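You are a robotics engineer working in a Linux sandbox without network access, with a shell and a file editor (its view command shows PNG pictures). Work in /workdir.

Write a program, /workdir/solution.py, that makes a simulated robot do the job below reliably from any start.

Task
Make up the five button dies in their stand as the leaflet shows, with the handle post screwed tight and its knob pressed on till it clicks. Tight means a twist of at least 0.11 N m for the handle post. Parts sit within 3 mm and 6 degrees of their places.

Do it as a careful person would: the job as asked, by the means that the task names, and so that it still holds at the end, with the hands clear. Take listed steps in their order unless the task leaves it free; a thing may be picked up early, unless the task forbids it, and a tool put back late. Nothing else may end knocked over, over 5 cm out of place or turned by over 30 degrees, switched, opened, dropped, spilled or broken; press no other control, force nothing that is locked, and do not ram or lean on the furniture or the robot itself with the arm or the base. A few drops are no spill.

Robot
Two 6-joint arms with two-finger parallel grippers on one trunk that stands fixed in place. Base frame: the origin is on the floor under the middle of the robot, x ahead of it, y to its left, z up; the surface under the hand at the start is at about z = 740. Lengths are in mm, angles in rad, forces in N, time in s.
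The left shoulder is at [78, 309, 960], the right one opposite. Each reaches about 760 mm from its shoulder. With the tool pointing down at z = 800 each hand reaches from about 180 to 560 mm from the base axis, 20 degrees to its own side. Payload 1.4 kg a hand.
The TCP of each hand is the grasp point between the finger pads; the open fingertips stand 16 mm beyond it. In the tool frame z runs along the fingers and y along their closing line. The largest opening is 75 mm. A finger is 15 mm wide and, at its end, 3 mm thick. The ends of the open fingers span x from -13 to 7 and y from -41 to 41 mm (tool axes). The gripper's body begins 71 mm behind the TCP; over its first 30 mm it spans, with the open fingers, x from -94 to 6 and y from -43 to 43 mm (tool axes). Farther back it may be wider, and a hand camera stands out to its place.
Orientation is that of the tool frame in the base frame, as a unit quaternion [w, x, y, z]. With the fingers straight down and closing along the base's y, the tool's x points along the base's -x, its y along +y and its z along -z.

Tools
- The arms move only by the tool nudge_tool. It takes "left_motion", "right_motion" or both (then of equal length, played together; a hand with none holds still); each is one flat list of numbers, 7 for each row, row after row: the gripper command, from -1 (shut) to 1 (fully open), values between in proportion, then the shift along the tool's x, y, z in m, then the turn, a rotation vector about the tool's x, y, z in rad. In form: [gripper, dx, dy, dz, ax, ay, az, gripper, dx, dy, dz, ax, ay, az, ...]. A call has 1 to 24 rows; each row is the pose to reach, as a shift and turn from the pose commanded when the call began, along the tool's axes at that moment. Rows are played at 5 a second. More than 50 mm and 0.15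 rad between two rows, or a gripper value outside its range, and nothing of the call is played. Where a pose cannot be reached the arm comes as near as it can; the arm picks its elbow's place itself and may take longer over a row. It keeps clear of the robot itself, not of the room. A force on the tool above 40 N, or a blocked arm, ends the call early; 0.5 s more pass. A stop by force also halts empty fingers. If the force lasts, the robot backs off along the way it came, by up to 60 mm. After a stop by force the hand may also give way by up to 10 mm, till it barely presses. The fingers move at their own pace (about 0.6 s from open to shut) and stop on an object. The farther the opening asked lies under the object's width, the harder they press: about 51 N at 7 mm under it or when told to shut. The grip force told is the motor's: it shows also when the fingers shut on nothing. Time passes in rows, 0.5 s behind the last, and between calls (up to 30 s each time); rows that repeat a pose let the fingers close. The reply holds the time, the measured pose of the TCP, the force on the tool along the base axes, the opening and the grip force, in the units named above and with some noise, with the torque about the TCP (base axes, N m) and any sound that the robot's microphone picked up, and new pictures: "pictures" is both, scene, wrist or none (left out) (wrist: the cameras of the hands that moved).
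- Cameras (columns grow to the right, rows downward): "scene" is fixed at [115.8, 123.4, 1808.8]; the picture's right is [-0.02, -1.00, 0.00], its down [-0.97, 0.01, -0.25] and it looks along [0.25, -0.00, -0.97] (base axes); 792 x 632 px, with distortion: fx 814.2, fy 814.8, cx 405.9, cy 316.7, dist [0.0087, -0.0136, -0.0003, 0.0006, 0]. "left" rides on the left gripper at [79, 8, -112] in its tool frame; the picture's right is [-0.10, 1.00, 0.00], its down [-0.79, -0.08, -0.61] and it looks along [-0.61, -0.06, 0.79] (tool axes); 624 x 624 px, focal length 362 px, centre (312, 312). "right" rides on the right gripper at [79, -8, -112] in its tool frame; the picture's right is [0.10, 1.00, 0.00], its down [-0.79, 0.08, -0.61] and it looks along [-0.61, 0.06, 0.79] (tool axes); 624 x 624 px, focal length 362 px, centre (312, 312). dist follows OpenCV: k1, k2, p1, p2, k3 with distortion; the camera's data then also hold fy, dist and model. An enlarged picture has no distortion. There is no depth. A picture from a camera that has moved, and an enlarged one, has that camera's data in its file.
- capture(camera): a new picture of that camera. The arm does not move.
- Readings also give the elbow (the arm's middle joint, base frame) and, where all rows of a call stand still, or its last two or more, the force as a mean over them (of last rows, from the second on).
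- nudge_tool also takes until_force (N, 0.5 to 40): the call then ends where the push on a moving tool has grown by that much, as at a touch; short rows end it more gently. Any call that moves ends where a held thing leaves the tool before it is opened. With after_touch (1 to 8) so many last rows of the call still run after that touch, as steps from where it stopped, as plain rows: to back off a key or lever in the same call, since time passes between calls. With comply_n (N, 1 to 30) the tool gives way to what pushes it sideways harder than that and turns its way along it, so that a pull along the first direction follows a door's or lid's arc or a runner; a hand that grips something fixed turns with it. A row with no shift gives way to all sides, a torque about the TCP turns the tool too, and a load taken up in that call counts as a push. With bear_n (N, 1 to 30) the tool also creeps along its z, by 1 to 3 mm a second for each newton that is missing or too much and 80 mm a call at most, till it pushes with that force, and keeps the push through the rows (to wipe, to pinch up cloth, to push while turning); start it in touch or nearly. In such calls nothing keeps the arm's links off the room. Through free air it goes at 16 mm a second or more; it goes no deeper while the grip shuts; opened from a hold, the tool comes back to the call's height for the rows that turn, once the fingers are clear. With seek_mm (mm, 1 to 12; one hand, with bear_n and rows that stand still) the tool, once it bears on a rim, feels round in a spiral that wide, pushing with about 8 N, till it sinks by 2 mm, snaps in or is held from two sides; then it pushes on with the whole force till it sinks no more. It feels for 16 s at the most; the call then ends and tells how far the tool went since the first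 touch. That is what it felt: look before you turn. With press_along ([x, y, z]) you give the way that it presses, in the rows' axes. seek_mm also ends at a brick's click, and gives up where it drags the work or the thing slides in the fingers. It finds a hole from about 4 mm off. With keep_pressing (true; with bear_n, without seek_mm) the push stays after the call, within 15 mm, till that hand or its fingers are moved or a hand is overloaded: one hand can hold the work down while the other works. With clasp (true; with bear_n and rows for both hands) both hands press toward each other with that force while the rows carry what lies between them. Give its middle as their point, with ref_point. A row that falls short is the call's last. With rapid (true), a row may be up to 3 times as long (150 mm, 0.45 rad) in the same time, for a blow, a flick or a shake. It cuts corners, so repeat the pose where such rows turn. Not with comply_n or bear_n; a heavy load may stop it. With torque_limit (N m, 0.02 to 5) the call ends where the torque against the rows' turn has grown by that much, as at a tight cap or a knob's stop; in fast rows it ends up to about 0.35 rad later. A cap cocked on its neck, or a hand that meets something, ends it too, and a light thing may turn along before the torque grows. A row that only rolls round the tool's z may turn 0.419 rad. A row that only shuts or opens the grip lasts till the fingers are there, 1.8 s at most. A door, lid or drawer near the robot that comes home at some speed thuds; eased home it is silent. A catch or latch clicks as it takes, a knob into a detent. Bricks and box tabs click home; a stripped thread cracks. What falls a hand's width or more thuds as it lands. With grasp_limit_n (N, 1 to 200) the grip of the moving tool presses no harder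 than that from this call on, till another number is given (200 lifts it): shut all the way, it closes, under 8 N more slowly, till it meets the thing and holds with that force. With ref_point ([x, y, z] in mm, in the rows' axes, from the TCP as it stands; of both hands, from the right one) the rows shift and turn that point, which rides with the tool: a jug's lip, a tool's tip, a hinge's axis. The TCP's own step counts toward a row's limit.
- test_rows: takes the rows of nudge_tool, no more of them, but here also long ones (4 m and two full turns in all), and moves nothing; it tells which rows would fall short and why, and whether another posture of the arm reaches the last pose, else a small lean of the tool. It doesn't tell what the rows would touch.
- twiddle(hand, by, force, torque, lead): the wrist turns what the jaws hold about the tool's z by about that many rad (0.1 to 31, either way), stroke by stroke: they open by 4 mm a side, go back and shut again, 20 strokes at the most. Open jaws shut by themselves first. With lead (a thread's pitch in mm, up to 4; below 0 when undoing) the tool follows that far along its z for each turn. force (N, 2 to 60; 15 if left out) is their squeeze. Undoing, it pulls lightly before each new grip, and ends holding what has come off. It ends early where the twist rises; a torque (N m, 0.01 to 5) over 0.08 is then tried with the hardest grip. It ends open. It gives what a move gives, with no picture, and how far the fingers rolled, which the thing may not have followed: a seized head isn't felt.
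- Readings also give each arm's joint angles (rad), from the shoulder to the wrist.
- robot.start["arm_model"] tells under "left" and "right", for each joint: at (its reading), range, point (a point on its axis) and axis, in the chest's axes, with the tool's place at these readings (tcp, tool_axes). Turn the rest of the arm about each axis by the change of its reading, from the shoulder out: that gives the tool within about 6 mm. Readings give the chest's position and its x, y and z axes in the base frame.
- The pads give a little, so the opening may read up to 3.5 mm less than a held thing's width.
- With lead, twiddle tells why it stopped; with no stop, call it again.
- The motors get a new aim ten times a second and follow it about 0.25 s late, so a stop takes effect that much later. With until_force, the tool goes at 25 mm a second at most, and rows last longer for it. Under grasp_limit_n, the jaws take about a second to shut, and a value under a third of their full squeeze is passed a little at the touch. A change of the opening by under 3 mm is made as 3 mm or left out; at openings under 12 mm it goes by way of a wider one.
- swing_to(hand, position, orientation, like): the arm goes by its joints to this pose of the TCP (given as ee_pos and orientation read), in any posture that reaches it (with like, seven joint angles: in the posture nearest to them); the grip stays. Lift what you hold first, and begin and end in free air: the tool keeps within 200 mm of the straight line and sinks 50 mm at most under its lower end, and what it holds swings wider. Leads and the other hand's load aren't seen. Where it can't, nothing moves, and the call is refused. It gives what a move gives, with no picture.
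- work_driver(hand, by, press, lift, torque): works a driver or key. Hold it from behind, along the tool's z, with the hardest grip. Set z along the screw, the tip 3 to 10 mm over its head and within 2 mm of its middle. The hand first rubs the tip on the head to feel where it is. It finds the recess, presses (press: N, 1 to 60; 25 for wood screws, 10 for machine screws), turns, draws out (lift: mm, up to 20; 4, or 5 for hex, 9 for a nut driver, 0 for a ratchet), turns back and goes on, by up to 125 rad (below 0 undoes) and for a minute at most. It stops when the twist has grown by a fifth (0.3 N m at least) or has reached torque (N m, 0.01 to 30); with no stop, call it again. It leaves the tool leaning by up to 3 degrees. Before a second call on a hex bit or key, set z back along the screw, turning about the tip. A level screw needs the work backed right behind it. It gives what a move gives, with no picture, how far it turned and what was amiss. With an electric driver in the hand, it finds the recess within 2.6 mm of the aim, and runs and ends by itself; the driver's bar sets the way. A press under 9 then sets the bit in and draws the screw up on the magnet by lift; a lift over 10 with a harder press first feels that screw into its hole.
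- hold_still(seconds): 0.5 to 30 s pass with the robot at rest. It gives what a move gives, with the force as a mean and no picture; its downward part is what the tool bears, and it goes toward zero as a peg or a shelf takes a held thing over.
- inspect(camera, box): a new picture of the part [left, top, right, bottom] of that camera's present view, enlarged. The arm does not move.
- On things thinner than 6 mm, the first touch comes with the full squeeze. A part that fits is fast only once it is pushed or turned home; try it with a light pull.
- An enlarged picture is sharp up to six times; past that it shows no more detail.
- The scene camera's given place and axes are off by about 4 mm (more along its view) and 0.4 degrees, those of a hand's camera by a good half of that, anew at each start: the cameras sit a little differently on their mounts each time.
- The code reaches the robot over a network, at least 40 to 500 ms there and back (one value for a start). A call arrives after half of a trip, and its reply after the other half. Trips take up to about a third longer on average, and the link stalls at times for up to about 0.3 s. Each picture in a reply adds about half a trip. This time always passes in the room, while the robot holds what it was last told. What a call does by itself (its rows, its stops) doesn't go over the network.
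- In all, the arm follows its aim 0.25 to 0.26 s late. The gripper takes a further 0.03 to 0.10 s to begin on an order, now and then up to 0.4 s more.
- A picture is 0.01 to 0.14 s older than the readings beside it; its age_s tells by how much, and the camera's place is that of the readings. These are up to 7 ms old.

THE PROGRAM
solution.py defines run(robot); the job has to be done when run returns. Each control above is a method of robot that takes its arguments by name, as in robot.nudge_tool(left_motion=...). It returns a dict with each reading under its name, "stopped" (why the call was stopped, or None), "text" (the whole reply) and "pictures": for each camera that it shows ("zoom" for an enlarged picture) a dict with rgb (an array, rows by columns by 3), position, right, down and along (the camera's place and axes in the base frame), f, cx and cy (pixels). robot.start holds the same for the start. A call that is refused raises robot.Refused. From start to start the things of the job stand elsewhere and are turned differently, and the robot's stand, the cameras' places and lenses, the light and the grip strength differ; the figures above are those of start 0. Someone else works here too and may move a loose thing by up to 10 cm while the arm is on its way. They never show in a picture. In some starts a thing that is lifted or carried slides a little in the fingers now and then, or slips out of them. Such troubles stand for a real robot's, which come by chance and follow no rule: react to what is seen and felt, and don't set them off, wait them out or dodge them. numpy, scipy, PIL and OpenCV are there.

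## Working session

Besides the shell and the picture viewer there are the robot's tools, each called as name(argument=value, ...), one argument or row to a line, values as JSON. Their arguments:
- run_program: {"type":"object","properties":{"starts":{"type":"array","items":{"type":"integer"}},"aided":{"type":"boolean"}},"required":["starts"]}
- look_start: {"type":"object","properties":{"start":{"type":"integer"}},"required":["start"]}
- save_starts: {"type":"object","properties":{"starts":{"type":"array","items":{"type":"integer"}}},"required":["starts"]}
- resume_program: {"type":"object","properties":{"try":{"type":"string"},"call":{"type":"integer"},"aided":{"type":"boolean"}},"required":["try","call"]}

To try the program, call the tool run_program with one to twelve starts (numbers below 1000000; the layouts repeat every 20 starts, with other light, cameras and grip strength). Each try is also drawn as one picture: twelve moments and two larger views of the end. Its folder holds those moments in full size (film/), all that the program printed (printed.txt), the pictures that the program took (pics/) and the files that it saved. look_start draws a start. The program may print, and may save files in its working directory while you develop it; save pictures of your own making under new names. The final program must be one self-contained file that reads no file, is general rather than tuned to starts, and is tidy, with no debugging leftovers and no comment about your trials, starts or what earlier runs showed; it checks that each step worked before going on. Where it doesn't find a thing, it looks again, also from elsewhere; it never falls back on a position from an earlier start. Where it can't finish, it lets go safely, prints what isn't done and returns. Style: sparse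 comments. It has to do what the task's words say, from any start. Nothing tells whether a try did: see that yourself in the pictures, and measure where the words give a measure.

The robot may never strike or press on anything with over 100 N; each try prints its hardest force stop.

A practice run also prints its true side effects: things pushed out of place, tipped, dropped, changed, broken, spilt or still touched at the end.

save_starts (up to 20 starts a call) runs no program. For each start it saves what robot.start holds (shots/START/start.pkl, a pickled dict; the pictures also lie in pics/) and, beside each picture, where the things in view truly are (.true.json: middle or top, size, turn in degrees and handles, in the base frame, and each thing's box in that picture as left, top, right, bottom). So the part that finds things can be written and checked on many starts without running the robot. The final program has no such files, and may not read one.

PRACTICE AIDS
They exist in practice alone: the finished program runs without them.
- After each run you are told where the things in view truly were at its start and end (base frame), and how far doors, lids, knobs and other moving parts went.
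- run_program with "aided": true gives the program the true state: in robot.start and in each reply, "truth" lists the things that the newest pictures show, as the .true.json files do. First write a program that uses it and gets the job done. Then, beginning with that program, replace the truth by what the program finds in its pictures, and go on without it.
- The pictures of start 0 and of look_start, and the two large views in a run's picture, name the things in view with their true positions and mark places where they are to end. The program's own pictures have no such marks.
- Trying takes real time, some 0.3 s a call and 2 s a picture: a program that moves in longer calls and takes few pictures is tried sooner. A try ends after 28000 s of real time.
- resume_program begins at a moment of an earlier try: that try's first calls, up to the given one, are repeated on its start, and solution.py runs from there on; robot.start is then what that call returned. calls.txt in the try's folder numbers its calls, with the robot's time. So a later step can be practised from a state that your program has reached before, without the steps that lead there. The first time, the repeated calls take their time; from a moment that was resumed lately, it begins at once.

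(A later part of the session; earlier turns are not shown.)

```bash
cd /workdir && cat near.py x2.py | head -80; for s in 45 41 57; do echo == $s; grep -E "DROP|hunt |TRACED|FAILED|SLIP|END" runs/025_start$s/notes.txt | grep -v "look hunt" | cut -c1-170 | head -90; done
```

```text
"""montage of the overlays nearest to given calls: near.py out cols width run:n ..."""
import sys,glob,mont
fs=[];labs=[]
for a in sys.argv[4:]:
    r,n=a.split(':'); tag='hunt' if n.endswith('h') else '[lr]*'; n=int(n.rstrip('h'))
    f=min(glob.glob('/workdir/runs/%s/o*_%s.jpg'%(r.replace('_','_start'),tag)),key=lambda f:abs(int(f.split('/o')[-1][:4])-n)); fs.append(f); labs.append(r+' '+f.split('/')[-1][:-4])
mont.mont(fs,'/workdir/v/'+sys.argv[1],int(sys.argv[2]),int(sys.argv[3]),labs)
from lk import *
import time,sys,mont
np.set_printoptions(suppress=True,precision=2,linewidth=200)
run,name,a,b=sys.argv[1],sys.argv[2],int(sys.argv[3]),int(sys.argv[4]); ims=[];labs=[]
for n,job,arm,pic in looks(run,lambda n:a<=n<=b):
    part=[p for p in job.world.parts if m._short(p)==name][0]; t=time.time()
    V=job.world.hunt(pic,part)
    print(n,'%.1fs'%(time.time()-t),' | '.join('%.2f %.2f %s %s'%(v.score,v.match(),v.middle.round(),v.pose.R[:,2]) for v in V[:3]),flush=True)
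    if V: ims.append(draw(pic,V[:1],pic.project(V[0].middle),70)); labs.append('%d %.2f t%d'%(n,V[0].score,V[0].pose.tilt()/m.DEG))
mont.mont(ims,'/workdir/v/'+sys.argv[5],6,280,labs)
== 45
   0 DROPS [0, np.int64(2), np.int64(9), np.int64(11)] set()
 115 DROP post tipped [362.8   11.21 785.  ]
 118 SLIP post [363.4   11.93 740.  ] [380.89 -18.3  857.63]
 128 hunt post 0.24 [492.46 166.88 791.  ] [-0.08  1.    0.  ] False [0.24 0.23 0.2  0.19]
 135 hunt post 0.23 [305.79  72.07 794.33] [-0.55  0.52 -0.65] True [0.23 0.23 0.23 0.22]
 142 hunt post 0.20 [377.87   0.01 777.  ] [ 0.1 -1.   0. ] False [0.2  0.2  0.19 0.19]
 149 hunt post 0.20 [286.18  90.14 777.  ] [-0.81  0.59  0.  ] False [0.12 0.11 0.09 0.08]
 156 hunt post 0.22 [478.77 178.26 791.  ] [-0.  1.  0.] False [0.22 0.21 0.19 0.18]
 170 hunt post 0.20 [357.64  17.88 753.  ] [-1.   -0.05  0.  ] False [0.09 0.08 0.07 0.06]
 181 hunt post 0.20 [326.5  253.11 777.  ] [-0.99 -0.11  0.  ] False [0.15 0.13 0.13 0.13]
 195 hunt post 0.20 [308.32 212.18 791.  ] [ 0.62 -0.79  0.  ] False [0.04 0.04 0.04 0.04]
 204 hunt post 0.20 [ 330.44 -424.82  791.91] [-0.12  0.19  0.97] True [0.06]
 222 hunt post 0.20 [303.33 256.91 777.  ] [0.95 0.32 0.  ] False [0.08 0.08 0.06 0.06]
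 259 PRINT FAILED post not found: post
 296 DROP blue anvil tipped [299.26 -41.98 798.04]
 299 SLIP blue anvil [296.8  -40.33 740.  ] [310.87 -53.54 868.72]
 305 hunt blue anvil 0.29 [371.17  22.01 756.5 ] [0.96 0.27 0.  ] False [0.29 0.29 0.2  0.2 ]
 308 hunt blue anvil 0.20 [375.92  53.25 756.5 ] [ 0.34 -0.94  0.  ] False [0.15 0.14 0.14 0.14]
 311 hunt blue anvil 0.32 [384.41  24.65 756.5 ] [-0.98 -0.21  0.  ] False [0.32 0.19 0.17 0.17]
 318 hunt blue anvil 0.21 [416.65 157.63 798.36] [0.66 0.04 0.75] True [0.21 0.2  0.18 0.17]
 321 hunt blue anvil 0.27 [448.63 -25.21 756.5 ] [-1.   -0.09  0.  ] False [0.26 0.26 0.25 0.25]
 327 hunt blue anvil 0.20 [ 276.53 -394.82  762.24] [-0.    0.87 -0.5 ] True [0.13 0.12 0.1  0.1 ]
 330 hunt blue anvil 0.28 [383.18  20.19 756.5 ] [-0.97 -0.22  0.  ] False [0.28 0.27 0.26 0.25]
 333 hunt blue anvil 0.30 [384.39  66.29 760.26] [ 0.45 -0.65 -0.61] True [0.29 0.23 0.23 0.23]
 340 hunt blue anvil 0.28 [407.37  22.64 756.5 ] [1.   0.08 0.  ] False [0.28 0.17 0.17 0.17]
 347 hunt blue anvil 0.22 [ 447.85 -246.78  756.5 ] [ 0.09 -1.    0.  ] False [0.21 0.21 0.21 0.21]
 353 hunt blue anvil 0.20 [307.79  28.55 756.81] [ 0.01 -0.75  0.66] True [0.16 0.16 0.16 0.14]
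 356 hunt blue anvil 0.35 [390.99  16.94 756.5 ] [ 1.   -0.05  0.  ] False [0.35 0.26 0.26 0.26]
 361 hunt blue anvil 0.20 [ 349.99 -410.11  760.46] [ 0.24 -0.75 -0.61] True [0.09]
 369 hunt blue anvil 0.26 [508.65 337.08 755.21] [ 0.25 -0.96 -0.12] True [0.25 0.23 0.23 0.23]
 375 hunt blue anvil 0.21 [ 451.23 -253.29  754.  ] [ 0.  0. -1.] False [0.21 0.2  0.19 0.17]
 380 hunt blue anvil 0.20 [303.68 277.68 760.15] [-0.15  0.78 -0.6 ] True [0.2  0.14 0.13 0.12]
 383 hunt blue anvil 0.31 [490.65 215.48 756.5 ] [ 0.94 -0.34  0.  ] False [0.3  0.25 0.25 0.25]
 386 hunt blue anvil 0.33 [488.21 312.67 757.46] [0.67 0.03 0.74] True [0.33 0.33 0.28 0.22]
 389 hunt blue anvil 0.25 [505.79 347.06 763.17] [-0.04  0.94 -0.35] True [0.25 0.23 0.2  0.2 ]
 392 hunt blue anvil 0.22 [509.96 325.58 758.71] [-0.01  0.93 -0.35] True [0.22 0.21 0.18 0.18]
 395 hunt blue anvil 0.22 [510.36 325.22 758.34] [-0.02  0.93 -0.38] True [0.22 0.2  0.2  0.19]
 398 hunt blue anvil 0.20 [721.75 573.03 765.22] [-0.64  0.02 -0.77] True [0.2  0.2  0.2  0.18]
 402 hunt blue anvil 0.23 [462.35 459.86 768.71] [ 0.71 -0.07  0.7 ] True [0.23 0.22 0.18 0.18]
 405 hunt blue anvil 0.29 [698.31 316.64 759.23] [0.52 0.03 0.85] True [0.29 0.26 0.25 0.23]
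 408 hunt blue anvil 0.26 [468.39 407.62 768.9 ] [-0.82  0.07 -0.57] True [0.26 0.25 0.24 0.22]
 411 hunt blue anvil 0.29 [467.35 556.36 766.76] [ 0.64 -0.04  0.77] True [0.29 0.24 0.2  0.14]
 414 hunt blue anvil 0.29 [521.9  599.95 760.64] [-0.79  0.06 -0.61] True [0.28 0.28 0.24 0.23]
 417 hunt blue anvil 0.26 [714.36 439.51 764.47] [-0.54  0.01 -0.84] True [0.25 0.25 0.22 0.22]
 420 hunt blue anvil 0.22 [725.27 562.3  760.5 ] [-0.36  0.93  0.  ] False [0.22 0.18 0.18 0.17]
 420 PRINT FAILED blue anvil not found: blue anvil
 522 DROP green sleeve tipped [358.12 441.53 807.83]
 525 SLIP green sleeve [357.99 442.34 740.  ] [365.54 429.65 873.78]
 531 hunt green sleeve 0.81 [361.65 442.96 759.  ] [0. 0. 1.] False [0.8  0.66 0.49 0.45]
 534 hunt green sleeve 0.77 [361.65 442.96 759.  ] [0. 0. 1.] False [0.73 0.73 0.73 0.45]
 538 hunt green sleeve 0.77 [361.65 442.96 759.  ] [0. 0. 1.] False [0.75 0.75 0.75 0.48]
 538 TRACED green sleeve [361.65 442.96 744.  ] 0.00 False
 581 DROP black plunger moving [339.82 112.19 833.6 ]
 584 SLIP black plunger [338.51 112.2  740.  ] [336.63 113.17 912.32]
 694 SLIP black plunger [390.25 359.55 740.  ] [388.46 359.2  831.13]
 699 hunt black plunger 0.35 [393.51 404.98 763.75] [-0.63 -0.75  0.23] True [0.35 0.33 0.23 0.23]
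 702 hunt black plunger 0.44 [378.85 393.48 770.57] [0.03 0.29 0.96] True [0.44 0.42 0.41 0.39]
 705 hunt black plunger 0.72 [352.8  152.4  785.66] [0.67 0.73 0.16] False [0.71 0.71 0.6  0.54]
 708 hunt black plunger 0.71 [352.8  152.4  785.66] [0.67 0.73 0.16] False [0.69 0.69 0.55 0.54]
 712 hunt black plunger 0.71 [352.8  152.4  785.66] [0.67 0.73 0.16] False [0.71 0.71 0.71 0.61]
 712 TRACED black plunger [340.45 138.92 782.77] 81.00 False
 733 hunt black plunger 0.80 [352.77 460.73 765.66] [-0.85 -0.51  0.16] False [0.79 0.51 0.48 0.47]
 736 hunt black plunger 0.76 [352.77 460.73 765.66] [-0.85 -0.51  0.16] False [0.71 0.71 0.71 0.44]
 740 hunt black plunger 0.77 [352.77 460.73 765.66] [-0.85 -0.51  0.16] False [0.77 0.77 0.47 0.47]
 740 TRACED black plunger [368.45 470.11 762.77] 81.00 False
 760 hunt black plunger 0.57 [397.73 398.17 765.66] [-0.98 -0.14  0.16] False [0.56 0.56 0.54 0.47]
 763 hunt black plunger 0.39 [397.73 398.17 765.66] [-0.98 -0.14  0.16] False [0.31 0.28 0.28 0.28]
 766 hunt black plunger 0.60 [350.82 459.19 762.5 ] [0. 0. 1.] False [0.59 0.48 0.45 0.41]
 769 hunt black plunger 0.61 [349.99 458.66 762.5 ] [0. 0. 1.] False [0.63 0.63 0.47 0.46]
 773 hunt black plunger 0.66 [350.93 458.58 762.5 ] [0. 0. 1.] False [0.75 0.75 0.46 0.46]
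 773 TRACED black plunger [350.93 458.58 744.  ] 0.00 False
 781 SLIP black plunger [384.05 373.5  740.  ] [383.18 373.28 831.55]
 786 hunt black plunger 0.31 [391.65 393.04 765.66] [0.98 0.09 0.16] False [0.31 0.3  0.3  0.3 ]
 789 hunt black plunger 0.46 [394.39 403.88 770.55] [ 0.89 -0.02  0.46] True [0.46 0.34 0.29 0.28]
 792 hunt black plunger 0.33 [394.39 403.88 770.55] [ 0.89 -0.02  0.46] True [0.36 0.35 0.35 0.34]
 795 hunt black plunger 0.43 [401.93 400.27 765.66] [ 0.99 -0.02  0.16] False [0.43 0.39 0.36 0.36]
 798 hunt black plunger 0.36 [396.49 406.14 771.65] [0.83 0.18 0.53] True [0.35 0.33 0.3  0.26]
 801 hunt black plunger 0.23 [392.89 407.39 770.43] [ 0.83 -0.02  0.56] True [0.23 0.2  0.19 0.17]
 804 hunt black plunger 0.20 [509.2  324.37 764.3 ] [ 0.04 -0.97  0.24] True [0.12 0.1 ]
 807 hunt black plunger 0.37 [433.72 395.46 774.61] [-0.79  0.03 -0.62] True [0.36 0.34 0.31 0.3 ]
 817 hunt black plunger 0.27 [400.11 397.48 771.01] [ 0.74 -0.02  0.67] True [0.27 0.23 0.22 0.2 ]
 824 hunt black plunger 0.38 [435.25 421.66 774.31] [-0.78  0.02 -0.63] True [0.37 0.34 0.33 0.33]
 828 hunt black plunger 0.27 [399.66 394.2  766.86] [ 0.21  0.91 -0.36] True [0.27 0.21 0.2  0.19]
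 841 hunt black plunger 0.20 [437.17 -15.84 765.14] [ 0.52 -0.4  -0.76] True [0.17 0.16 0.16 0.15]
 848 hunt black plunger 0.20 [412.43  21.56 761.63] [-1.   -0.07 -0.02] True [0.12 0.1  0.1  0.09]
 856 hunt black plunger 0.20 [257.86 150.84 795.57] [ 0.95  0.31 -0.06] True [0.12 0.1  0.09 0.09]
 863 hunt black plunger 0.20 [338.08  64.24 802.91] [ 0.25 -0.8  -0.55] True [0.11 0.11 0.11 0.1 ]
 866 hunt black plunger 0.20 [465.86 -43.66 765.06] [-0.95 -0.11 -0.28] True [0.08]
 869 hunt black plunger 0.20 [316.02  69.58 799.66] [-0.98  0.07  0.16] False [0.15 0.15 0.14 0.13]
 872 hunt black plunger 0.20 [ 437.54 -238.93  761.66] [-0.13  0.98  0.16] False [0.15 0.09]
== 41
   0 DROPS [np.int64(2), np.int64(9), np.int64(15), 16] {np.int64(2)}
 173 DROP blue anvil tipped [ 342.02 -253.59  797.55]
 176 SLIP blue anvil [ 342.53 -257.29  740.  ] [ 335.97 -233.16  865.52]
 182 hunt blue anvil 0.48 [ 331.08 -399.64  760.5 ] [ 0.81 -0.58  0.  ] False [0.48 0.45 0.45 0.28]
 185 hunt blue anvil 0.47 [ 331.08 -399.64  760.5 ] [ 0.81 -0.58  0.  ] False [0.45 0.44 0.39 0.29]
 189 hunt blue anvil 0.47 [ 331.18 -399.48  760.5 ] [ 0.81 -0.59  0.  ] False [0.48 0.48 0.29 0.29]
 192 hunt blue anvil 0.49 [ 331.04 -399.58  760.5 ] [ 0.81 -0.58  0.  ] False [0.52 0.52 0.33 0.33]
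 192 TRACED blue anvil [ 319.64 -391.45  760.5 ] 90.00 False
 213 hunt blue anvil 0.50 [ 334.32 -381.68  758.  ] [ 0. -0. -1.] False [0.5  0.32 0.28 0.28]
 216 hunt blue anvil 0.55 [ 334.77 -382.55  758.  ] [ 0.  0. -1.] False [0.6  0.59 0.39 0.39]
 220 hunt blue anvil 0.56 [ 334.77 -382.55  758.  ] [ 0.  0. -1.] False [0.56 0.56 0.4  0.4 ]
 220 TRACED blue anvil [ 334.77 -382.55  772.  ] 180.00 False
 239 hunt blue anvil 0.29 [ 337.11 -386.59  759.61] [-0.33  0.92  0.22] True [0.29 0.29 0.27 0.26]
 242 hunt blue anvil 0.28 [ 337.08 -386.85  758.67] [-0.34  0.91  0.23] True [0.28 0.28 0.25 0.25]
 245 hunt blue anvil 0.35 [ 334.27 -384.41  760.5 ] [-0.95 -0.3   0.  ] False [0.34 0.32 0.3  0.3 ]
 248 hunt blue anvil 0.35 [ 342.48 -256.72  760.5 ] [ 0.9  -0.44  0.  ] False [0.35 0.29 0.25 0.25]
 251 hunt blue anvil 0.31 [ 334.39 -258.81  760.5 ] [ 0.77 -0.63  0.  ] False [0.3  0.3  0.29 0.29]
 254 hunt blue anvil 0.32 [ 337.74 -387.    759.13] [-0.33  0.92  0.22] True [0.32 0.32 0.31 0.31]
 257 hunt blue anvil 0.32 [ 341.07 -254.95  760.5 ] [ 0.86 -0.5   0.  ] False [0.32 0.3  0.28 0.26]
 260 hunt blue anvil 0.26 [ 344.87 -247.01  758.  ] [ 0.  0. -1.] False [0.26 0.25 0.25 0.21]
 263 hunt blue anvil 0.24 [ 545.9  -194.33  760.04] [ 0.51 -0.82 -0.26] True [0.23 0.21 0.2  0.2 ]
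 267 hunt blue anvil 0.37 [ 337.5  -386.92  759.79] [-0.34  0.91  0.24] True [0.37 0.36 0.32 0.29]
 270 hunt blue anvil 0.36 [ 337.5  -386.92  759.79] [-0.34  0.91  0.24] True [0.36 0.36 0.35 0.35]
 274 hunt blue anvil 0.34 [ 337.5  -386.92  759.79] [-0.34  0.91  0.24] True [0.28 0.28 0.24 0.23]
 277 hunt blue anvil 0.25 [ 703.28 -198.91  758.83] [0.62 0.01 0.78] True [0.25 0.24 0.23 0.23]
 280 hunt blue anvil 0.23 [ 535.53 -152.98  757.68] [0.8  0.02 0.61] True [0.22 0.22 0.21 0.2 ]
 283 hunt blue anvil 0.24 [313.99 -64.5  763.43] [-0.22 -0.77 -0.59] True [0.23 0.16 0.15 0.13]
 286 hunt blue anvil 0.28 [541.79 113.87 762.23] [-0.85  0.02 -0.53] True [0.27 0.21 0.2  0.2 ]
 293 hunt blue anvil 0.20 [548.27 228.79 756.5 ] [ 0.15 -0.99  0.  ] False [0.18 0.17 0.17 0.16]
 296 hunt blue anvil 0.20 [269.01  90.95 759.14] [ 0.76 -0.45  0.47] True [0.2  0.16 0.15 0.14]
 299 hunt blue anvil 0.22 [519.31  66.64 759.98] [-0.83  0.01 -0.56] True [0.22 0.17 0.16 0.16]
 302 hunt blue anvil 0.23 [548.83 229.6  754.  ] [0. 0. 1.] False [0.23 0.23 0.21 0.21]
 305 hunt blue anvil 0.20 [228.74 269.01 760.5 ] [ 0.1 -1.   0. ] False [0.2  0.18 0.18 0.16]
 308 hunt blue anvil 0.26 [703.78 254.54 758.93] [ 0.62 -0.    0.79] True [0.26 0.24 0.22 0.22]
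 311 hunt blue anvil 0.30 [323.26 138.09 760.3 ] [-0.19  0.63 -0.75] True [0.3  0.21 0.16 0.15]
 314 hunt blue anvil 0.30 [546.44 216.73 760.01] [-0.82  0.05 -0.57] True [0.29 0.28 0.19 0.19]
 317 hunt blue anvil 0.22 [543.77 255.71 757.49] [ 0.01  0.89 -0.46] True [0.21 0.2  0.19 0.19]
 320 hunt blue anvil 0.20 [435.04 297.75 764.52] [-0.14 -0.75  0.64] True [0.09 0.09 0.09 0.06]
 323 hunt blue anvil 0.20 [522.73 242.98 754.  ] [0. 0. 1.] False [0.15 0.13 0.11 0.11]
 326 hunt blue anvil 0.22 [550.6  226.35 756.88] [-0.87  0.01 -0.5 ] True [0.21 0.21 0.21 0.2 ]
 329 hunt blue anvil 0.21 [542.68 259.18 761.41] [ 0.02  0.84 -0.54] True [0.21 0.2  0.2  0.19]
 332 hunt blue anvil 0.23 [471.37 509.7  765.38] [-0.83 -0.06 -0.56] True [0.23 0.2  0.17 0.17]
 335 hunt blue anvil 0.20 [453.44 516.57 760.5 ] [ 0.99 -0.14  0.  ] False [0.13 0.11 0.11 0.1 ]
 338 hunt blue anvil 0.30 [726.83 389.78 759.6 ] [ 0.54 -0.01  0.84] True [0.29 0.29 0.26 0.26]
 338 PRINT FAILED blue anvil not found: blue anvil
 460 PRINT FAILED green anvil not found: green anvil
 603 DROP yellow plunger tipped [417.56 -69.84 773.42]
 606 SLIP yellow plunger [418.24 -69.41 740.  ] [429.59 -89.25 841.79]
 611 hunt yellow plunger 0.37 [ 447.17 -121.13  758.5 ] [ 0. -0. -1.] False [0.36 0.31 0.29 0.26]
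 614 hunt yellow plunger 0.34 [ 446.97 -121.41  758.5 ] [ 0. -0. -1.] False [0.34 0.32 0.29 0.27]
 667 hunt yellow plunger 0.30 [ 447.79 -121.53  758.5 ] [ 0. -0. -1.] False [0.29 0.19 0.19 0.18]
 728 PRINT FAILED yellow plunger not found: yellow plunger
 731 END sim 2210 real 2451 cpu 450 rss 583
== 57
   0 DROPS [0, np.int64(1), np.int64(7), np.int64(9), 16] {np.int64(1)}
  33 DROP post tipped [ 432.28 -185.06  782.41]
  36 SLIP post [ 432.39 -185.23  740.  ] [ 399.29 -185.25  860.51]
  41 hunt post 0.34 [ 377.95 -188.16  757.  ] [-1.  0.  0.] False [0.34 0.24 0.23 0.23]
  44 hunt post 0.40 [ 378.   -187.28  757.  ] [-1.   -0.03  0.  ] False [0.39 0.39 0.27 0.25]
  47 hunt post 0.39 [ 377.79 -187.41  757.  ] [-1.   -0.02  0.  ] False [0.39 0.35 0.25 0.24]
  53 hunt post 0.20 [ 373.93 -186.09  765.51] [-1.    0.   -0.01] True [0.2  0.11 0.09 0.08]
  56 hunt post 0.20 [396.03 -54.57 813.42] [ 0.04 -0.33  0.94] True [0.06 0.06 0.06 0.05]
  59 hunt post 0.40 [ 377.87 -188.79  757.  ] [-1.  0.  0.] False [0.4  0.4  0.4  0.37]
  62 hunt post 0.32 [ 377.81 -189.18  757.  ] [-1.    0.01  0.  ] False [0.32 0.32 0.32 0.29]
  65 hunt post 0.62 [ 377.8  -189.02  757.  ] [-1.    0.02  0.  ] False [0.61 0.6  0.6  0.6 ]
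  68 hunt post 0.49 [ 377.8  -189.02  757.  ] [-1.    0.02  0.  ] False [0.36 0.36 0.35 0.35]
  72 hunt post 0.50 [ 377.8  -189.02  757.  ] [-1.    0.02  0.  ] False [0.53 0.52 0.52 0.52]
  75 hunt post 0.51 [ 377.8  -189.02  757.  ] [-1.    0.02  0.  ] False [0.54 0.54 0.53 0.47]
  75 TRACED post [ 427.8  -189.78  757.  ] 90.00 False
  79 hunt post 0.40 [ 377.43 -188.93  757.  ] [-1.    0.01  0.  ] False [0.4  0.4  0.34 0.33]
  82 hunt post 0.40 [ 377.7  -187.84  757.  ] [-1.   -0.03  0.  ] False [0.39 0.36 0.29 0.28]
  85 hunt post 0.42 [ 377.67 -188.32  757.  ] [-1.   -0.02  0.  ] False [0.42 0.41 0.37 0.35]
  91 hunt post 0.20 [ 394.72 -177.45  789.8 ] [-0.64  0.26  0.72] True [0.11 0.11 0.1  0.1 ]
  94 hunt post 0.20 [405.17 -35.14 815.31] [-0.    0.19 -0.98] True [0.07 0.07 0.05 0.05]
  97 hunt post 0.41 [ 377.77 -188.93  757.  ] [-1.    0.01  0.  ] False [0.4  0.4  0.39 0.38]
 100 hunt post 0.33 [ 377.81 -189.45  757.  ] [-1.    0.01  0.  ] False [0.33 0.33 0.33 0.33]
 103 hunt post 0.59 [ 377.71 -189.24  757.  ] [-1.    0.02  0.  ] False [0.59 0.58 0.48 0.48]
 106 hunt post 0.45 [ 377.71 -189.24  757.  ] [-1.    0.02  0.  ] False [0.37 0.31 0.3  0.3 ]
 110 hunt post 0.49 [ 377.71 -189.24  757.  ] [-1.    0.02  0.  ] False [0.55 0.55 0.55 0.55]
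 113 hunt post 0.51 [ 377.71 -189.24  757.  ] [-1.    0.02  0.  ] False [0.56 0.55 0.55 0.55]
 113 TRACED post [ 427.7 -190.   757. ] 90.00 False
 117 hunt post 0.40 [ 377.37 -188.99  757.  ] [-1.  0.  0.] False [0.39 0.36 0.33 0.32]
 120 hunt post 0.39 [ 377.74 -188.07  757.  ] [-1.   -0.03  0.  ] False [0.39 0.29 0.28 0.23]
 123 hunt post 0.43 [ 377.58 -188.57  757.  ] [-1.   -0.02  0.  ] False [0.42 0.31 0.23 0.22]
 129 hunt post 0.23 [ 377.12 -188.7   757.  ] [-1.    0.02  0.  ] False [0.22 0.1  0.07 0.06]
 132 hunt post 0.20 [400.82 -28.84 777.  ] [-0.62 -0.78  0.  ] False [0.06 0.06 0.06 0.05]
 135 hunt post 0.39 [ 377.55 -189.08  757.  ] [-1.    0.01  0.  ] False [0.38 0.35 0.34 0.34]
 138 hunt post 0.33 [ 377.79 -189.58  757.  ] [-1.    0.01  0.  ] False [0.33 0.32 0.32 0.31]
 141 hunt post 0.53 [ 377.78 -189.46  757.  ] [-1.    0.02  0.  ] False [0.52 0.44 0.34 0.32]
 144 hunt post 0.45 [ 377.78 -189.46  757.  ] [-1.    0.02  0.  ] False [0.37 0.37 0.36 0.35]
 148 hunt post 0.49 [ 377.48 -189.09  757.  ] [-1.    0.01  0.  ] False [0.55 0.54 0.54 0.54]
 151 hunt post 0.50 [ 377.48 -189.09  757.  ] [-1.    0.01  0.  ] False [0.54 0.54 0.54 0.48]
 151 TRACED post [ 427.48 -189.57  757.  ] 90.00 False
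 155 hunt post 0.40 [ 377.34 -189.16  757.  ] [-1.  0.  0.] False [0.39 0.33 0.3  0.29]
 158 hunt post 0.38 [ 377.6  -188.07  757.  ] [-1.   -0.03  0.  ] False [0.38 0.33 0.31 0.3 ]
 161 hunt post 0.49 [ 377.6  -189.45  757.  ] [-1.    0.01  0.  ] False [0.49 0.44 0.37 0.36]
 164 hunt post 0.43 [ 377.6  -189.45  757.  ] [-1.    0.01  0.  ] False [0.37 0.35 0.34 0.33]
 170 hunt post 0.22 [ 377.01 -188.74  757.  ] [-1.    0.02  0.  ] False [0.22 0.19 0.11 0.1 ]
 173 hunt post 0.20 [394.51 -44.69 807.44] [ 0.4   0.47 -0.79] True [0.06 0.06 0.06 0.06]
 176 hunt post 0.40 [ 377.65 -189.26  757.  ] [-1.    0.01  0.  ] False [0.4  0.37 0.35 0.35]
 179 hunt post 0.33 [ 377.65 -189.76  757.  ] [-1.    0.01  0.  ] False [0.33 0.33 0.33 0.28]
 182 hunt post 0.52 [ 377.69 -189.57  757.  ] [-1.    0.01  0.  ] False [0.51 0.51 0.51 0.51]
 185 hunt post 0.44 [ 377.69 -189.57  757.  ] [-1.    0.01  0.  ] False [0.36 0.35 0.35 0.34]
 188 hunt post 0.60 [ 377.84 -189.54  757.  ] [-1.    0.01  0.  ] False [0.59 0.59 0.59 0.59]
 191 hunt post 0.49 [ 377.84 -189.54  757.  ] [-1.    0.01  0.  ] False [0.38 0.36 0.34 0.34]
 195 hunt post 0.49 [ 377.84 -189.54  757.  ] [-1.    0.01  0.  ] False [0.48 0.48 0.48 0.48]
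 198 hunt post 0.50 [ 377.84 -189.54  757.  ] [-1.    0.01  0.  ] False [0.51 0.51 0.45 0.45]
 198 TRACED post [ 427.83 -190.08  757.  ] 90.00 False
 202 hunt post 0.38 [ 377.33 -189.2   757.  ] [-1.  0.  0.] False [0.37 0.31 0.29 0.27]
 205 hunt post 0.52 [ 377.7  -189.47  757.  ] [-1.    0.01  0.  ] False [0.52 0.51 0.45 0.36]
 208 hunt post 0.44 [ 377.7  -189.47  757.  ] [-1.    0.01  0.  ] False [0.35 0.34 0.33 0.33]
 211 hunt post 0.41 [ 377.47 -188.73  757.  ] [-1.   -0.02  0.  ] False [0.4  0.39 0.37 0.34]
 217 hunt post 0.24 [ 377.19 -188.96  757.  ] [-1.    0.02  0.  ] False [0.24 0.2  0.1  0.09]
 220 hunt post 0.20 [398.08 -52.69 814.01] [ 0.03 -0.33  0.94] True [0.06 0.06 0.05 0.05]
 223 hunt post 0.41 [ 377.72 -189.35  757.  ] [-1.    0.01  0.  ] False [0.41 0.41 0.41 0.36]
 226 hunt post 0.34 [ 377.75 -189.88  757.  ] [-1.    0.01  0.  ] False [0.34 0.34 0.29 0.27]
 229 hunt post 0.59 [ 377.71 -189.64  757.  ] [-1.    0.02  0.  ] False [0.58 0.49 0.45 0.41]
 232 hunt post 0.48 [ 377.71 -189.64  757.  ] [-1.    0.02  0.  ] False [0.37 0.36 0.35 0.34]
 236 hunt post 0.51 [ 377.71 -189.64  757.  ] [-1.    0.02  0.  ] False [0.55 0.55 0.55 0.55]
 239 hunt post 0.52 [ 377.71 -189.64  757.  ] [-1.    0.02  0.  ] False [0.55 0.55 0.55 0.48]
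 239 TRACED post [ 427.71 -190.4   757.  ] 90.00 False
 243 hunt post 0.39 [ 377.33 -189.33  757.  ] [-1.  0.  0.] False [0.38 0.38 0.38 0.33]
 246 hunt post 0.53 [ 377.61 -189.54  757.  ] [-1.    0.01  0.  ] False [0.53 0.53 0.47 0.46]
 249 hunt post 0.45 [ 377.61 -189.54  757.  ] [-1.    0.01  0.  ] False [0.36 0.35 0.32 0.31]
 252 hunt post 0.40 [ 377.45 -188.65  757.  ] [-1.   -0.02  0.  ] False [0.39 0.31 0.23 0.22]
 258 hunt post 0.20 [ 390.51 -189.36  757.  ] [ 1.   -0.07  0.  ] False [0.09 0.09 0.08 0.08]
 261 hunt post 0.20 [393.7  -37.02 791.  ] [0.85 0.53 0.  ] False [0.08 0.07 0.05 0.05]
 264 hunt post 0.40 [ 377.77 -189.54  757.  ] [-1.    0.01  0.  ] False [0.4  0.4  0.4  0.35]
 267 hunt post 0.33 [ 377.82 -189.97  757.  ] [-1.    0.01  0.  ] False [0.33 0.33 0.33 0.32]
 270 hunt post 0.56 [ 377.75 -189.7   757.  ] [-1.    0.01  0.  ] False [0.56 0.56 0.48 0.47]
 273 hunt post 0.47 [ 377.75 -189.7   757.  ] [-1.    0.01  0.  ] False [0.38 0.37 0.37 0.33]
 277 hunt post 0.49 [ 377.75 -189.7   757.  ] [-1.    0.01  0.  ] False [0.52 0.52 0.52 0.52]
 280 hunt post 0.51 [ 377.5  -189.54  757.  ] [-1.    0.01  0.  ] False [0.56 0.56 0.55 0.48]
 280 TRACED post [ 427.5  -189.93  757.  ] 90.00 False
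 284 hunt post 0.40 [ 377.4  -189.34  757.  ] [-1.    0.01  0.  ] False [0.4  0.4  0.39 0.35]
 287 hunt post 0.53 [ 377.69 -189.57  757.  ] [-1.    0.01  0.  ] False [0.53 0.52 0.45 0.4 ]
 290 hunt post 0.45 [ 377.69 -189.57  757.  ] [-1.    0.01  0.  ] False [0.35 0.35 0.33 0.32]
 293 hunt post 0.40 [ 377.49 -188.67  757.  ] [-1.   -0.02  0.  ] False [0.4  0.36 0.32 0.29]
 299 hunt post 0.20 [ 391.17 -188.03  761.05] [-1.    0.03  0.07] True [0.1  0.09 0.08 0.08]
 302 hunt post 0.20 [397.37 -33.98 791.  ] [0.82 0.58 0.  ] False [0.08 0.06 0.06 0.06]
 305 hunt post 0.41 [ 377.68 -189.62  757.  ] [-1.    0.01  0.  ] False [0.4  0.4  0.4  0.39]
 308 hunt post 0.32 [ 377.69 -190.07  757.  ] [-1.    0.02  0.  ] False [0.32 0.32 0.32 0.29]
 311 hunt post 0.55 [ 377.78 -189.72  757.  ] [-1.    0.02  0.  ] False [0.54 0.54 0.54 0.54]
 314 hunt post 0.46 [ 377.78 -189.72  757.  ] [-1.    0.02  0.  ] False [0.38 0.34 0.34 0.33]
```

```bash
cd /workdir && python3 near.py a.jpg 4 480 025_45:121 025_45:128 025_45:170 025_45:305 025_57:65h 025_57:745 025_41:239h 025_41:611h && ls runs/025_start45/pics | head -3; ls runs/025_start45/ | grep -E "o01[2-4]"
```

```text
000_left.json
000_left.png
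000_right.json
o0121_scene.jpg
o0128_hunt.jpg
o0128_left.jpg
o0135_hunt.jpg
o0135_right.jpg
o0142_hunt.jpg
o0142_left.jpg
o0149_hunt.jpg
o0149_right.jpg
```

View /workdir/v/a.jpg

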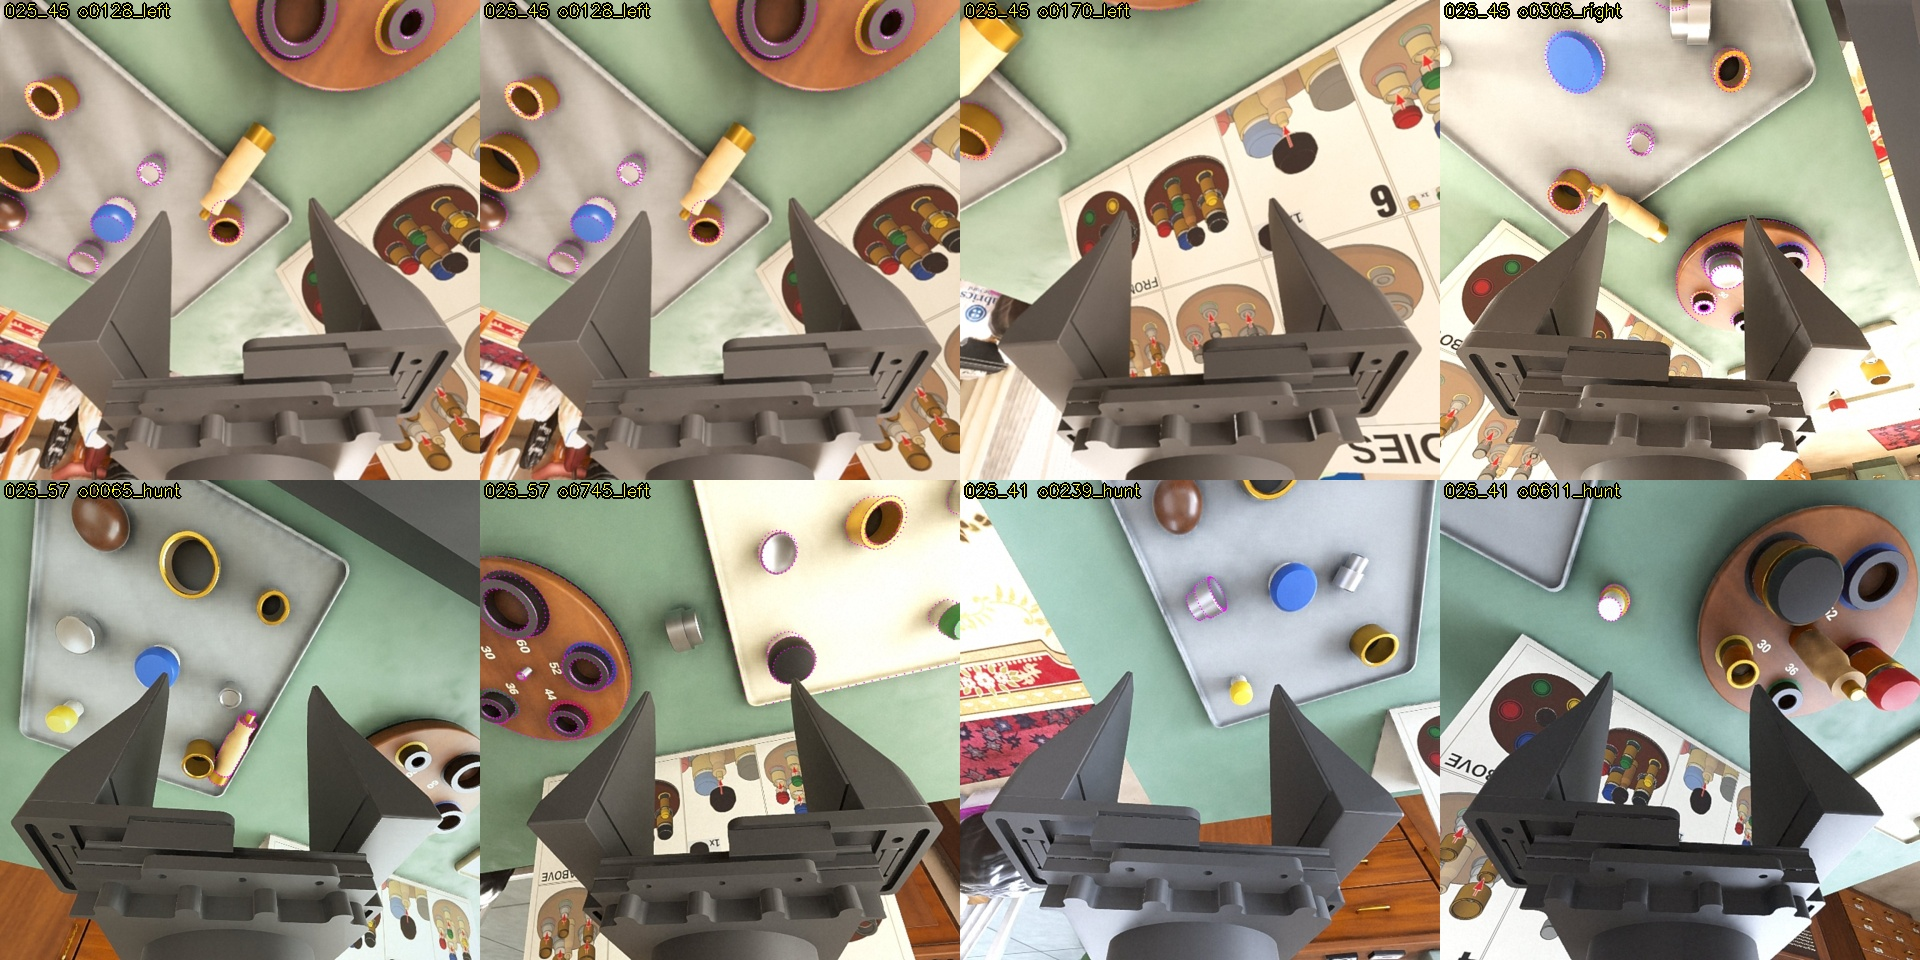

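```bash
cd /workdir && for d in runs/0*; do [ -f $d/notes.txt ] || continue; if ! grep -q DROPS $d/notes.txt; then n=$(grep -c "=====" $d/notes.txt); s=$(grep -E "SLIP|SLID|TRACED" $d/notes.txt | cut -c1-110); echo "$d parts=$n"; [ -n "$s" ] && echo "$s"; fi; done | head -150
```

```text
runs/008_start0 parts=0
runs/009_start0 parts=2
runs/010_start0 parts=1
runs/011_start0 parts=9
runs/012_start0 parts=0
runs/013_start0 parts=16
runs/014_start0 parts=1
runs/015_start0 parts=1
runs/016_start0 parts=0
runs/017_start0 parts=3
runs/018_start1 parts=17
runs/018_start10 parts=3
runs/018_start2 parts=3
runs/018_start3 parts=3
runs/018_start4 parts=6
runs/018_start5 parts=17
runs/018_start6 parts=2
runs/018_start7 parts=17
runs/018_start8 parts=2
runs/018_start9 parts=0
runs/019_start9 parts=0
runs/020_start11 parts=17
runs/020_start12 parts=0
runs/020_start13 parts=17
runs/020_start14 parts=4
 151 SLIP black anvil [589.37 356.04 740.  ] [583.58 354.66 831.02]
runs/020_start15 parts=3
runs/020_start16 parts=17
runs/020_start17 parts=17
runs/020_start19 parts=17
runs/020_start3 parts=17
runs/020_start9 parts=11
runs/021_start15 parts=0
runs/022_start0 parts=17
 229 SLIP green anvil [365.02  31.75 740.  ] [360.49  34.54 844.52]
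 548 SLID 0.57 0.73 [-2.76  1.58  0.71  0.06  0.11 -0.  ]
runs/022_start12 parts=17
 524 SLID 0.65 0.81 [ 0.5   0.47  1.03  0.08 -0.09 -0.  ]
runs/022_start14 parts=17
 293 SLID 0.34 0.81 [ 0.02 -0.03 -4.02 -0.02 -0.01 -0.  ]
 329 SLIP red sleeve [ 569.75 -136.68  740.  ] [ 566.3  -137.69  821.01]
runs/022_start15 parts=17
 351 SLIP blue sleeve [199.92 528.51 740.  ] [204.47 529.69 807.86]
runs/022_start20 parts=17
 525 SLID 0.64 0.77 [-2.08  1.24  2.05  0.01  0.01 -0.  ]
runs/022_start3 parts=17
runs/022_start34 parts=12
  37 SLID 0.60 0.77 [ 0.17  0.08 -0.72 -0.   -0.   -0.  ]
 319 SLIP red sleeve [446.64  19.62 740.  ] [444.52  15.76 841.27]
 751 SLIP black plunger [551.62 204.15 740.  ] [547.69 204.8  845.27]
runs/022_start9 parts=17
  38 SLID 0.19 0.56 [ -2.04  -3.65 -15.11   0.01   0.01   0.  ]
 335 SLIP blue sleeve [363.56 457.28 740.  ] [362.01 455.6  816.1 ]
runs/024_start18 parts=17
 195 SLIP red anvil [367.86 328.69 740.  ] [366.11 328.49 830.63]
 207 TRACED red anvil [363.35 377.74 758.  ] 90.00 False
 233 TRACED red anvil [432.56 252.09 754.  ] 90.00 False
 260 TRACED red anvil [438.91 310.12 740.  ] 0.00 False
 398 SLID 0.44 0.78 [ 0.61  0.25 -1.86  0.01 -0.01  0.  ]
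runs/024_start21 parts=17
 154 SLIP blue anvil [ 344.98 -381.27  740.  ] [ 344.62 -381.11  816.87]
 166 TRACED blue anvil [ 339.55 -380.58  744.  ] 0.00 False
 194 SLIP red anvil [353.36 319.97 740.  ] [352.17 320.2  834.62]
 206 TRACED red anvil [350.73 319.84 744.  ] 0.00 False
runs/024_start22 parts=17
runs/024_start24 parts=17
runs/024_start25 parts=0
runs/024_start26 parts=17
runs/024_start27 parts=17
runs/024_start28 parts=0
runs/024_start30 parts=17
runs/024_start31 parts=17
runs/024_start33 parts=17
runs/024_start34 parts=0
```

```bash
cd /workdir && cat lk.py x3.py t6.py
```

```text
"""offline looks: for n,job,arm,picture in looks(run)"""
import replay,pickle,numpy as np,cv2
from PIL import Image
m=replay.load(); Pose=m.Pose
def looks(run,want=lambda n:True):
    d='/workdir/runs/'+run; F=replay.Fake(d,0,0)
    try: L=pickle.load(open(d+'/looks.pkl','rb'))
    except FileNotFoundError: L=[l[2] for l in pickle.load(open(d+'/log.pkl','rb')) if l[0]=='state']
    for o in L:
        if not want(o['n']): continue
        class R: start=F.start
        job=m.Job(R); arm=[a for a in job.arms if a.side==o['side']][0]; z=np.zeros(6)
        for i,(p,Rm,known,on) in o['poses'].items():
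            t=job.world.things[i]; P=Pose(p,Rm)
            t.put(job.stand.pose().inv()@P,z,job.stand) if on else t.put(P,z); t.known=known
        arm.reading=Pose(*o['tool']); arm.gap=o['gap']; arm.tone=o['tone']; arm.camera.put(arm.reading.inv()@Pose(*o['camera']),z,arm); job.world.belief.P*=1e-3
        data=dict(F.calls[o['n']][4]['pictures'][o['side']],rgb=np.array(Image.open(F.files[o['n']]).convert('RGB')))
        yield o['n'],job,arm,arm.picture(data)
def draw(picture,views,crop=None,size=90,zoom=2):
    im=cv2.resize(picture.rgb[:,:,::-1].astype(np.uint8),None,fx=zoom,fy=zoom,interpolation=cv2.INTER_CUBIC)
    for k,v in enumerate(views):
        for u in v.uv: cv2.circle(im,tuple(np.rint(((u+.5)*zoom-.5)*16).astype(int)),18,(255,0,255) if k==0 else (255,255,0),-1,cv2.LINE_AA,4)
    if crop is not None: im=cv2.getRectSubPix(im,(2*size*zoom,)*2,tuple(float(x) for x in np.array(crop)*zoom))
    return im
"""offline hunts at the last look before each TRACED, and after slips that were not traced soon"""
from lk import *
import time,sys,mont,re,os
np.set_printoptions(suppress=True,precision=2,linewidth=200)
ims=[];labs=[]
for run in sys.argv[2:]:
    run=run.replace('_','_start'); L=open('/workdir/runs/'+run+'/notes.txt').read().splitlines()
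    ns=[int(l.split()[0]) for l in L if re.match(r' *\d+ look (left|right)',l)]
    ev=[(int(a),b,c) for a,b,c in (re.match(r' *(\d+) (SLIP|TRACED) ([a-z ]+?) \[',l).groups() for l in L if re.match(r' *\d+ (SLIP|TRACED)',l))]
    cases={};cnt={}
    for n,k,name in ev:
        cnt[k,name]=cnt.get((k,name),0)+1
        if cnt[k,name]>3 or not re.search(os.environ.get("ONLY","."),name): continue
        if k=='TRACED': cases[max(x for x in ns if x<=n)]=name
        elif not any(k2=='TRACED' and n2>n and n2<n+25 and nm==name for n2,k2,nm in ev): cases[min(x for x in ns if x>n)]=name
    for n,job,arm,pic in looks(run,lambda n:n in cases):
        part=[p for p in job.world.parts if p.name==cases[n]][0]; t=time.time()
        V=job.world.hunt(pic,part)
        if V:
            alt=[v for v in V if abs(v.pose.R[:,2]@V[0].pose.R[:,2])<.9 or (v.pose.R[:,2]@V[0].pose.R[:,2]<0 and part.kind!='sleeve')]
            ims.append(draw(pic,V[:1],pic.project(V[0].middle),60)); labs.append('%s:%d %s %.2f t%d z%d|%s'%(run.split('t')[-1],n,m._short(part),V[0].score,V[0].pose.tilt()/m.DEG+.5,V[0].middle[2]-740,'%.2f t%d'%(alt[0].score,alt[0].pose.tilt()/m.DEG) if alt else ''))
        else: ims.append(cv2.resize(pic.rgb[:,:,::-1].astype(np.uint8),(240,240))); labs.append('%s:%d %s none'%(run.split('t')[-1],n,m._short(part)))
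mont.mont(ims,'/workdir/v/'+sys.argv[1],8,250,labs)
"""dry run of righting: random fallen poses"""
import t5,sys,time,numpy as np
from t5 import m,Pose,rot,UP
np.set_printoptions(suppress=True,precision=2,linewidth=200)
m.note=lambda *a:0; m.print=lambda *a:print('      ',*a)
for seed in eval(sys.argv[1]):
    rng=np.random.default_rng(seed); job=t5.layout(seed%20); w=job.world; k=rng.integers(17); part=w.parts[k]; t5.cur,t5.cur_part=part.name,None
    for p in w.parts[:k]: p.put(Pose(p.seat),np.zeros(6),w.stand)
    a,b=part.pose().p,job.seat(part).p; tilt=np.pi if rng.random()<.2 and k and part.kind!='sleeve' else np.pi/2
    for _ in range(500):
        c=a+(b-a)*rng.random()+rng.normal(size=3)*35; c[2]=w.floor(c[None])[0]
        P=Pose(c)@part.resting(rot(rng.uniform(0,7)*UP)@rot([0,tilt,0]))
        pts=P(np.concatenate([m.ring(r,z,24) for r,z,_ in part.shape.profile])); 
        if c[0]>150 and min(t.distance(pts).min() for t in w.things if t.placed and t is not part)>0: break
    room=min(t.distance(pts).min() for t in w.things if t.placed and t is not part)
    part.put(P,np.zeros(6)); part.fallen=True; out=[]; t0=time.time()
    job.lower=lambda arm,depth:arm.shift(-depth*UP)
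    def take(arm,part): arm.opening=arm.gap=part.width; arm.held=part; part.attach(arm)
    job.take_hold=take
    for i in range(5):
        part.width=2*part.shape.radius
        if job.planner.route(job.arms,part,job.seat(part)): out.append('OK'); break
        s=job.planner.righting(job.arms,part)
        if not s: out.append('NONE'); break
        part.lean=s.lean; out.append('%s th%.0f%s lean%.0f'%(s.arm.side[0],np.arctan2(s.grasp.R[0,2],-s.grasp.R[2,2])/m.DEG,' ENDS'*bool(part.breadth(s.grasp)!=part.width),s.lean/m.DEG))
        try: job.pick(s.arm,part,s.grasp); job.set_down(s.arm,s.spot,s.yaws)
        except m.Mishap as e: out.append('MISHAP %s'%e); break
        P=part.pose(); t=P.tilt(); out[-1]+=' t%.0f'%(t/m.DEG); c=P(part.middle); c[2]=w.floor(c[None])[0]
        part.put(Pose(c)@part.resting(Pose().facing(P.R[:,2]*(1,1,0)).R if t>1 else np.eye(3)),np.zeros(6))
    print(seed,part.name,c.round(),'tilt %.0f room %.0f'%(tilt/m.DEG,room),'|'.join(out),'%.0fs'%(time.time()-t0),flush=True)
```

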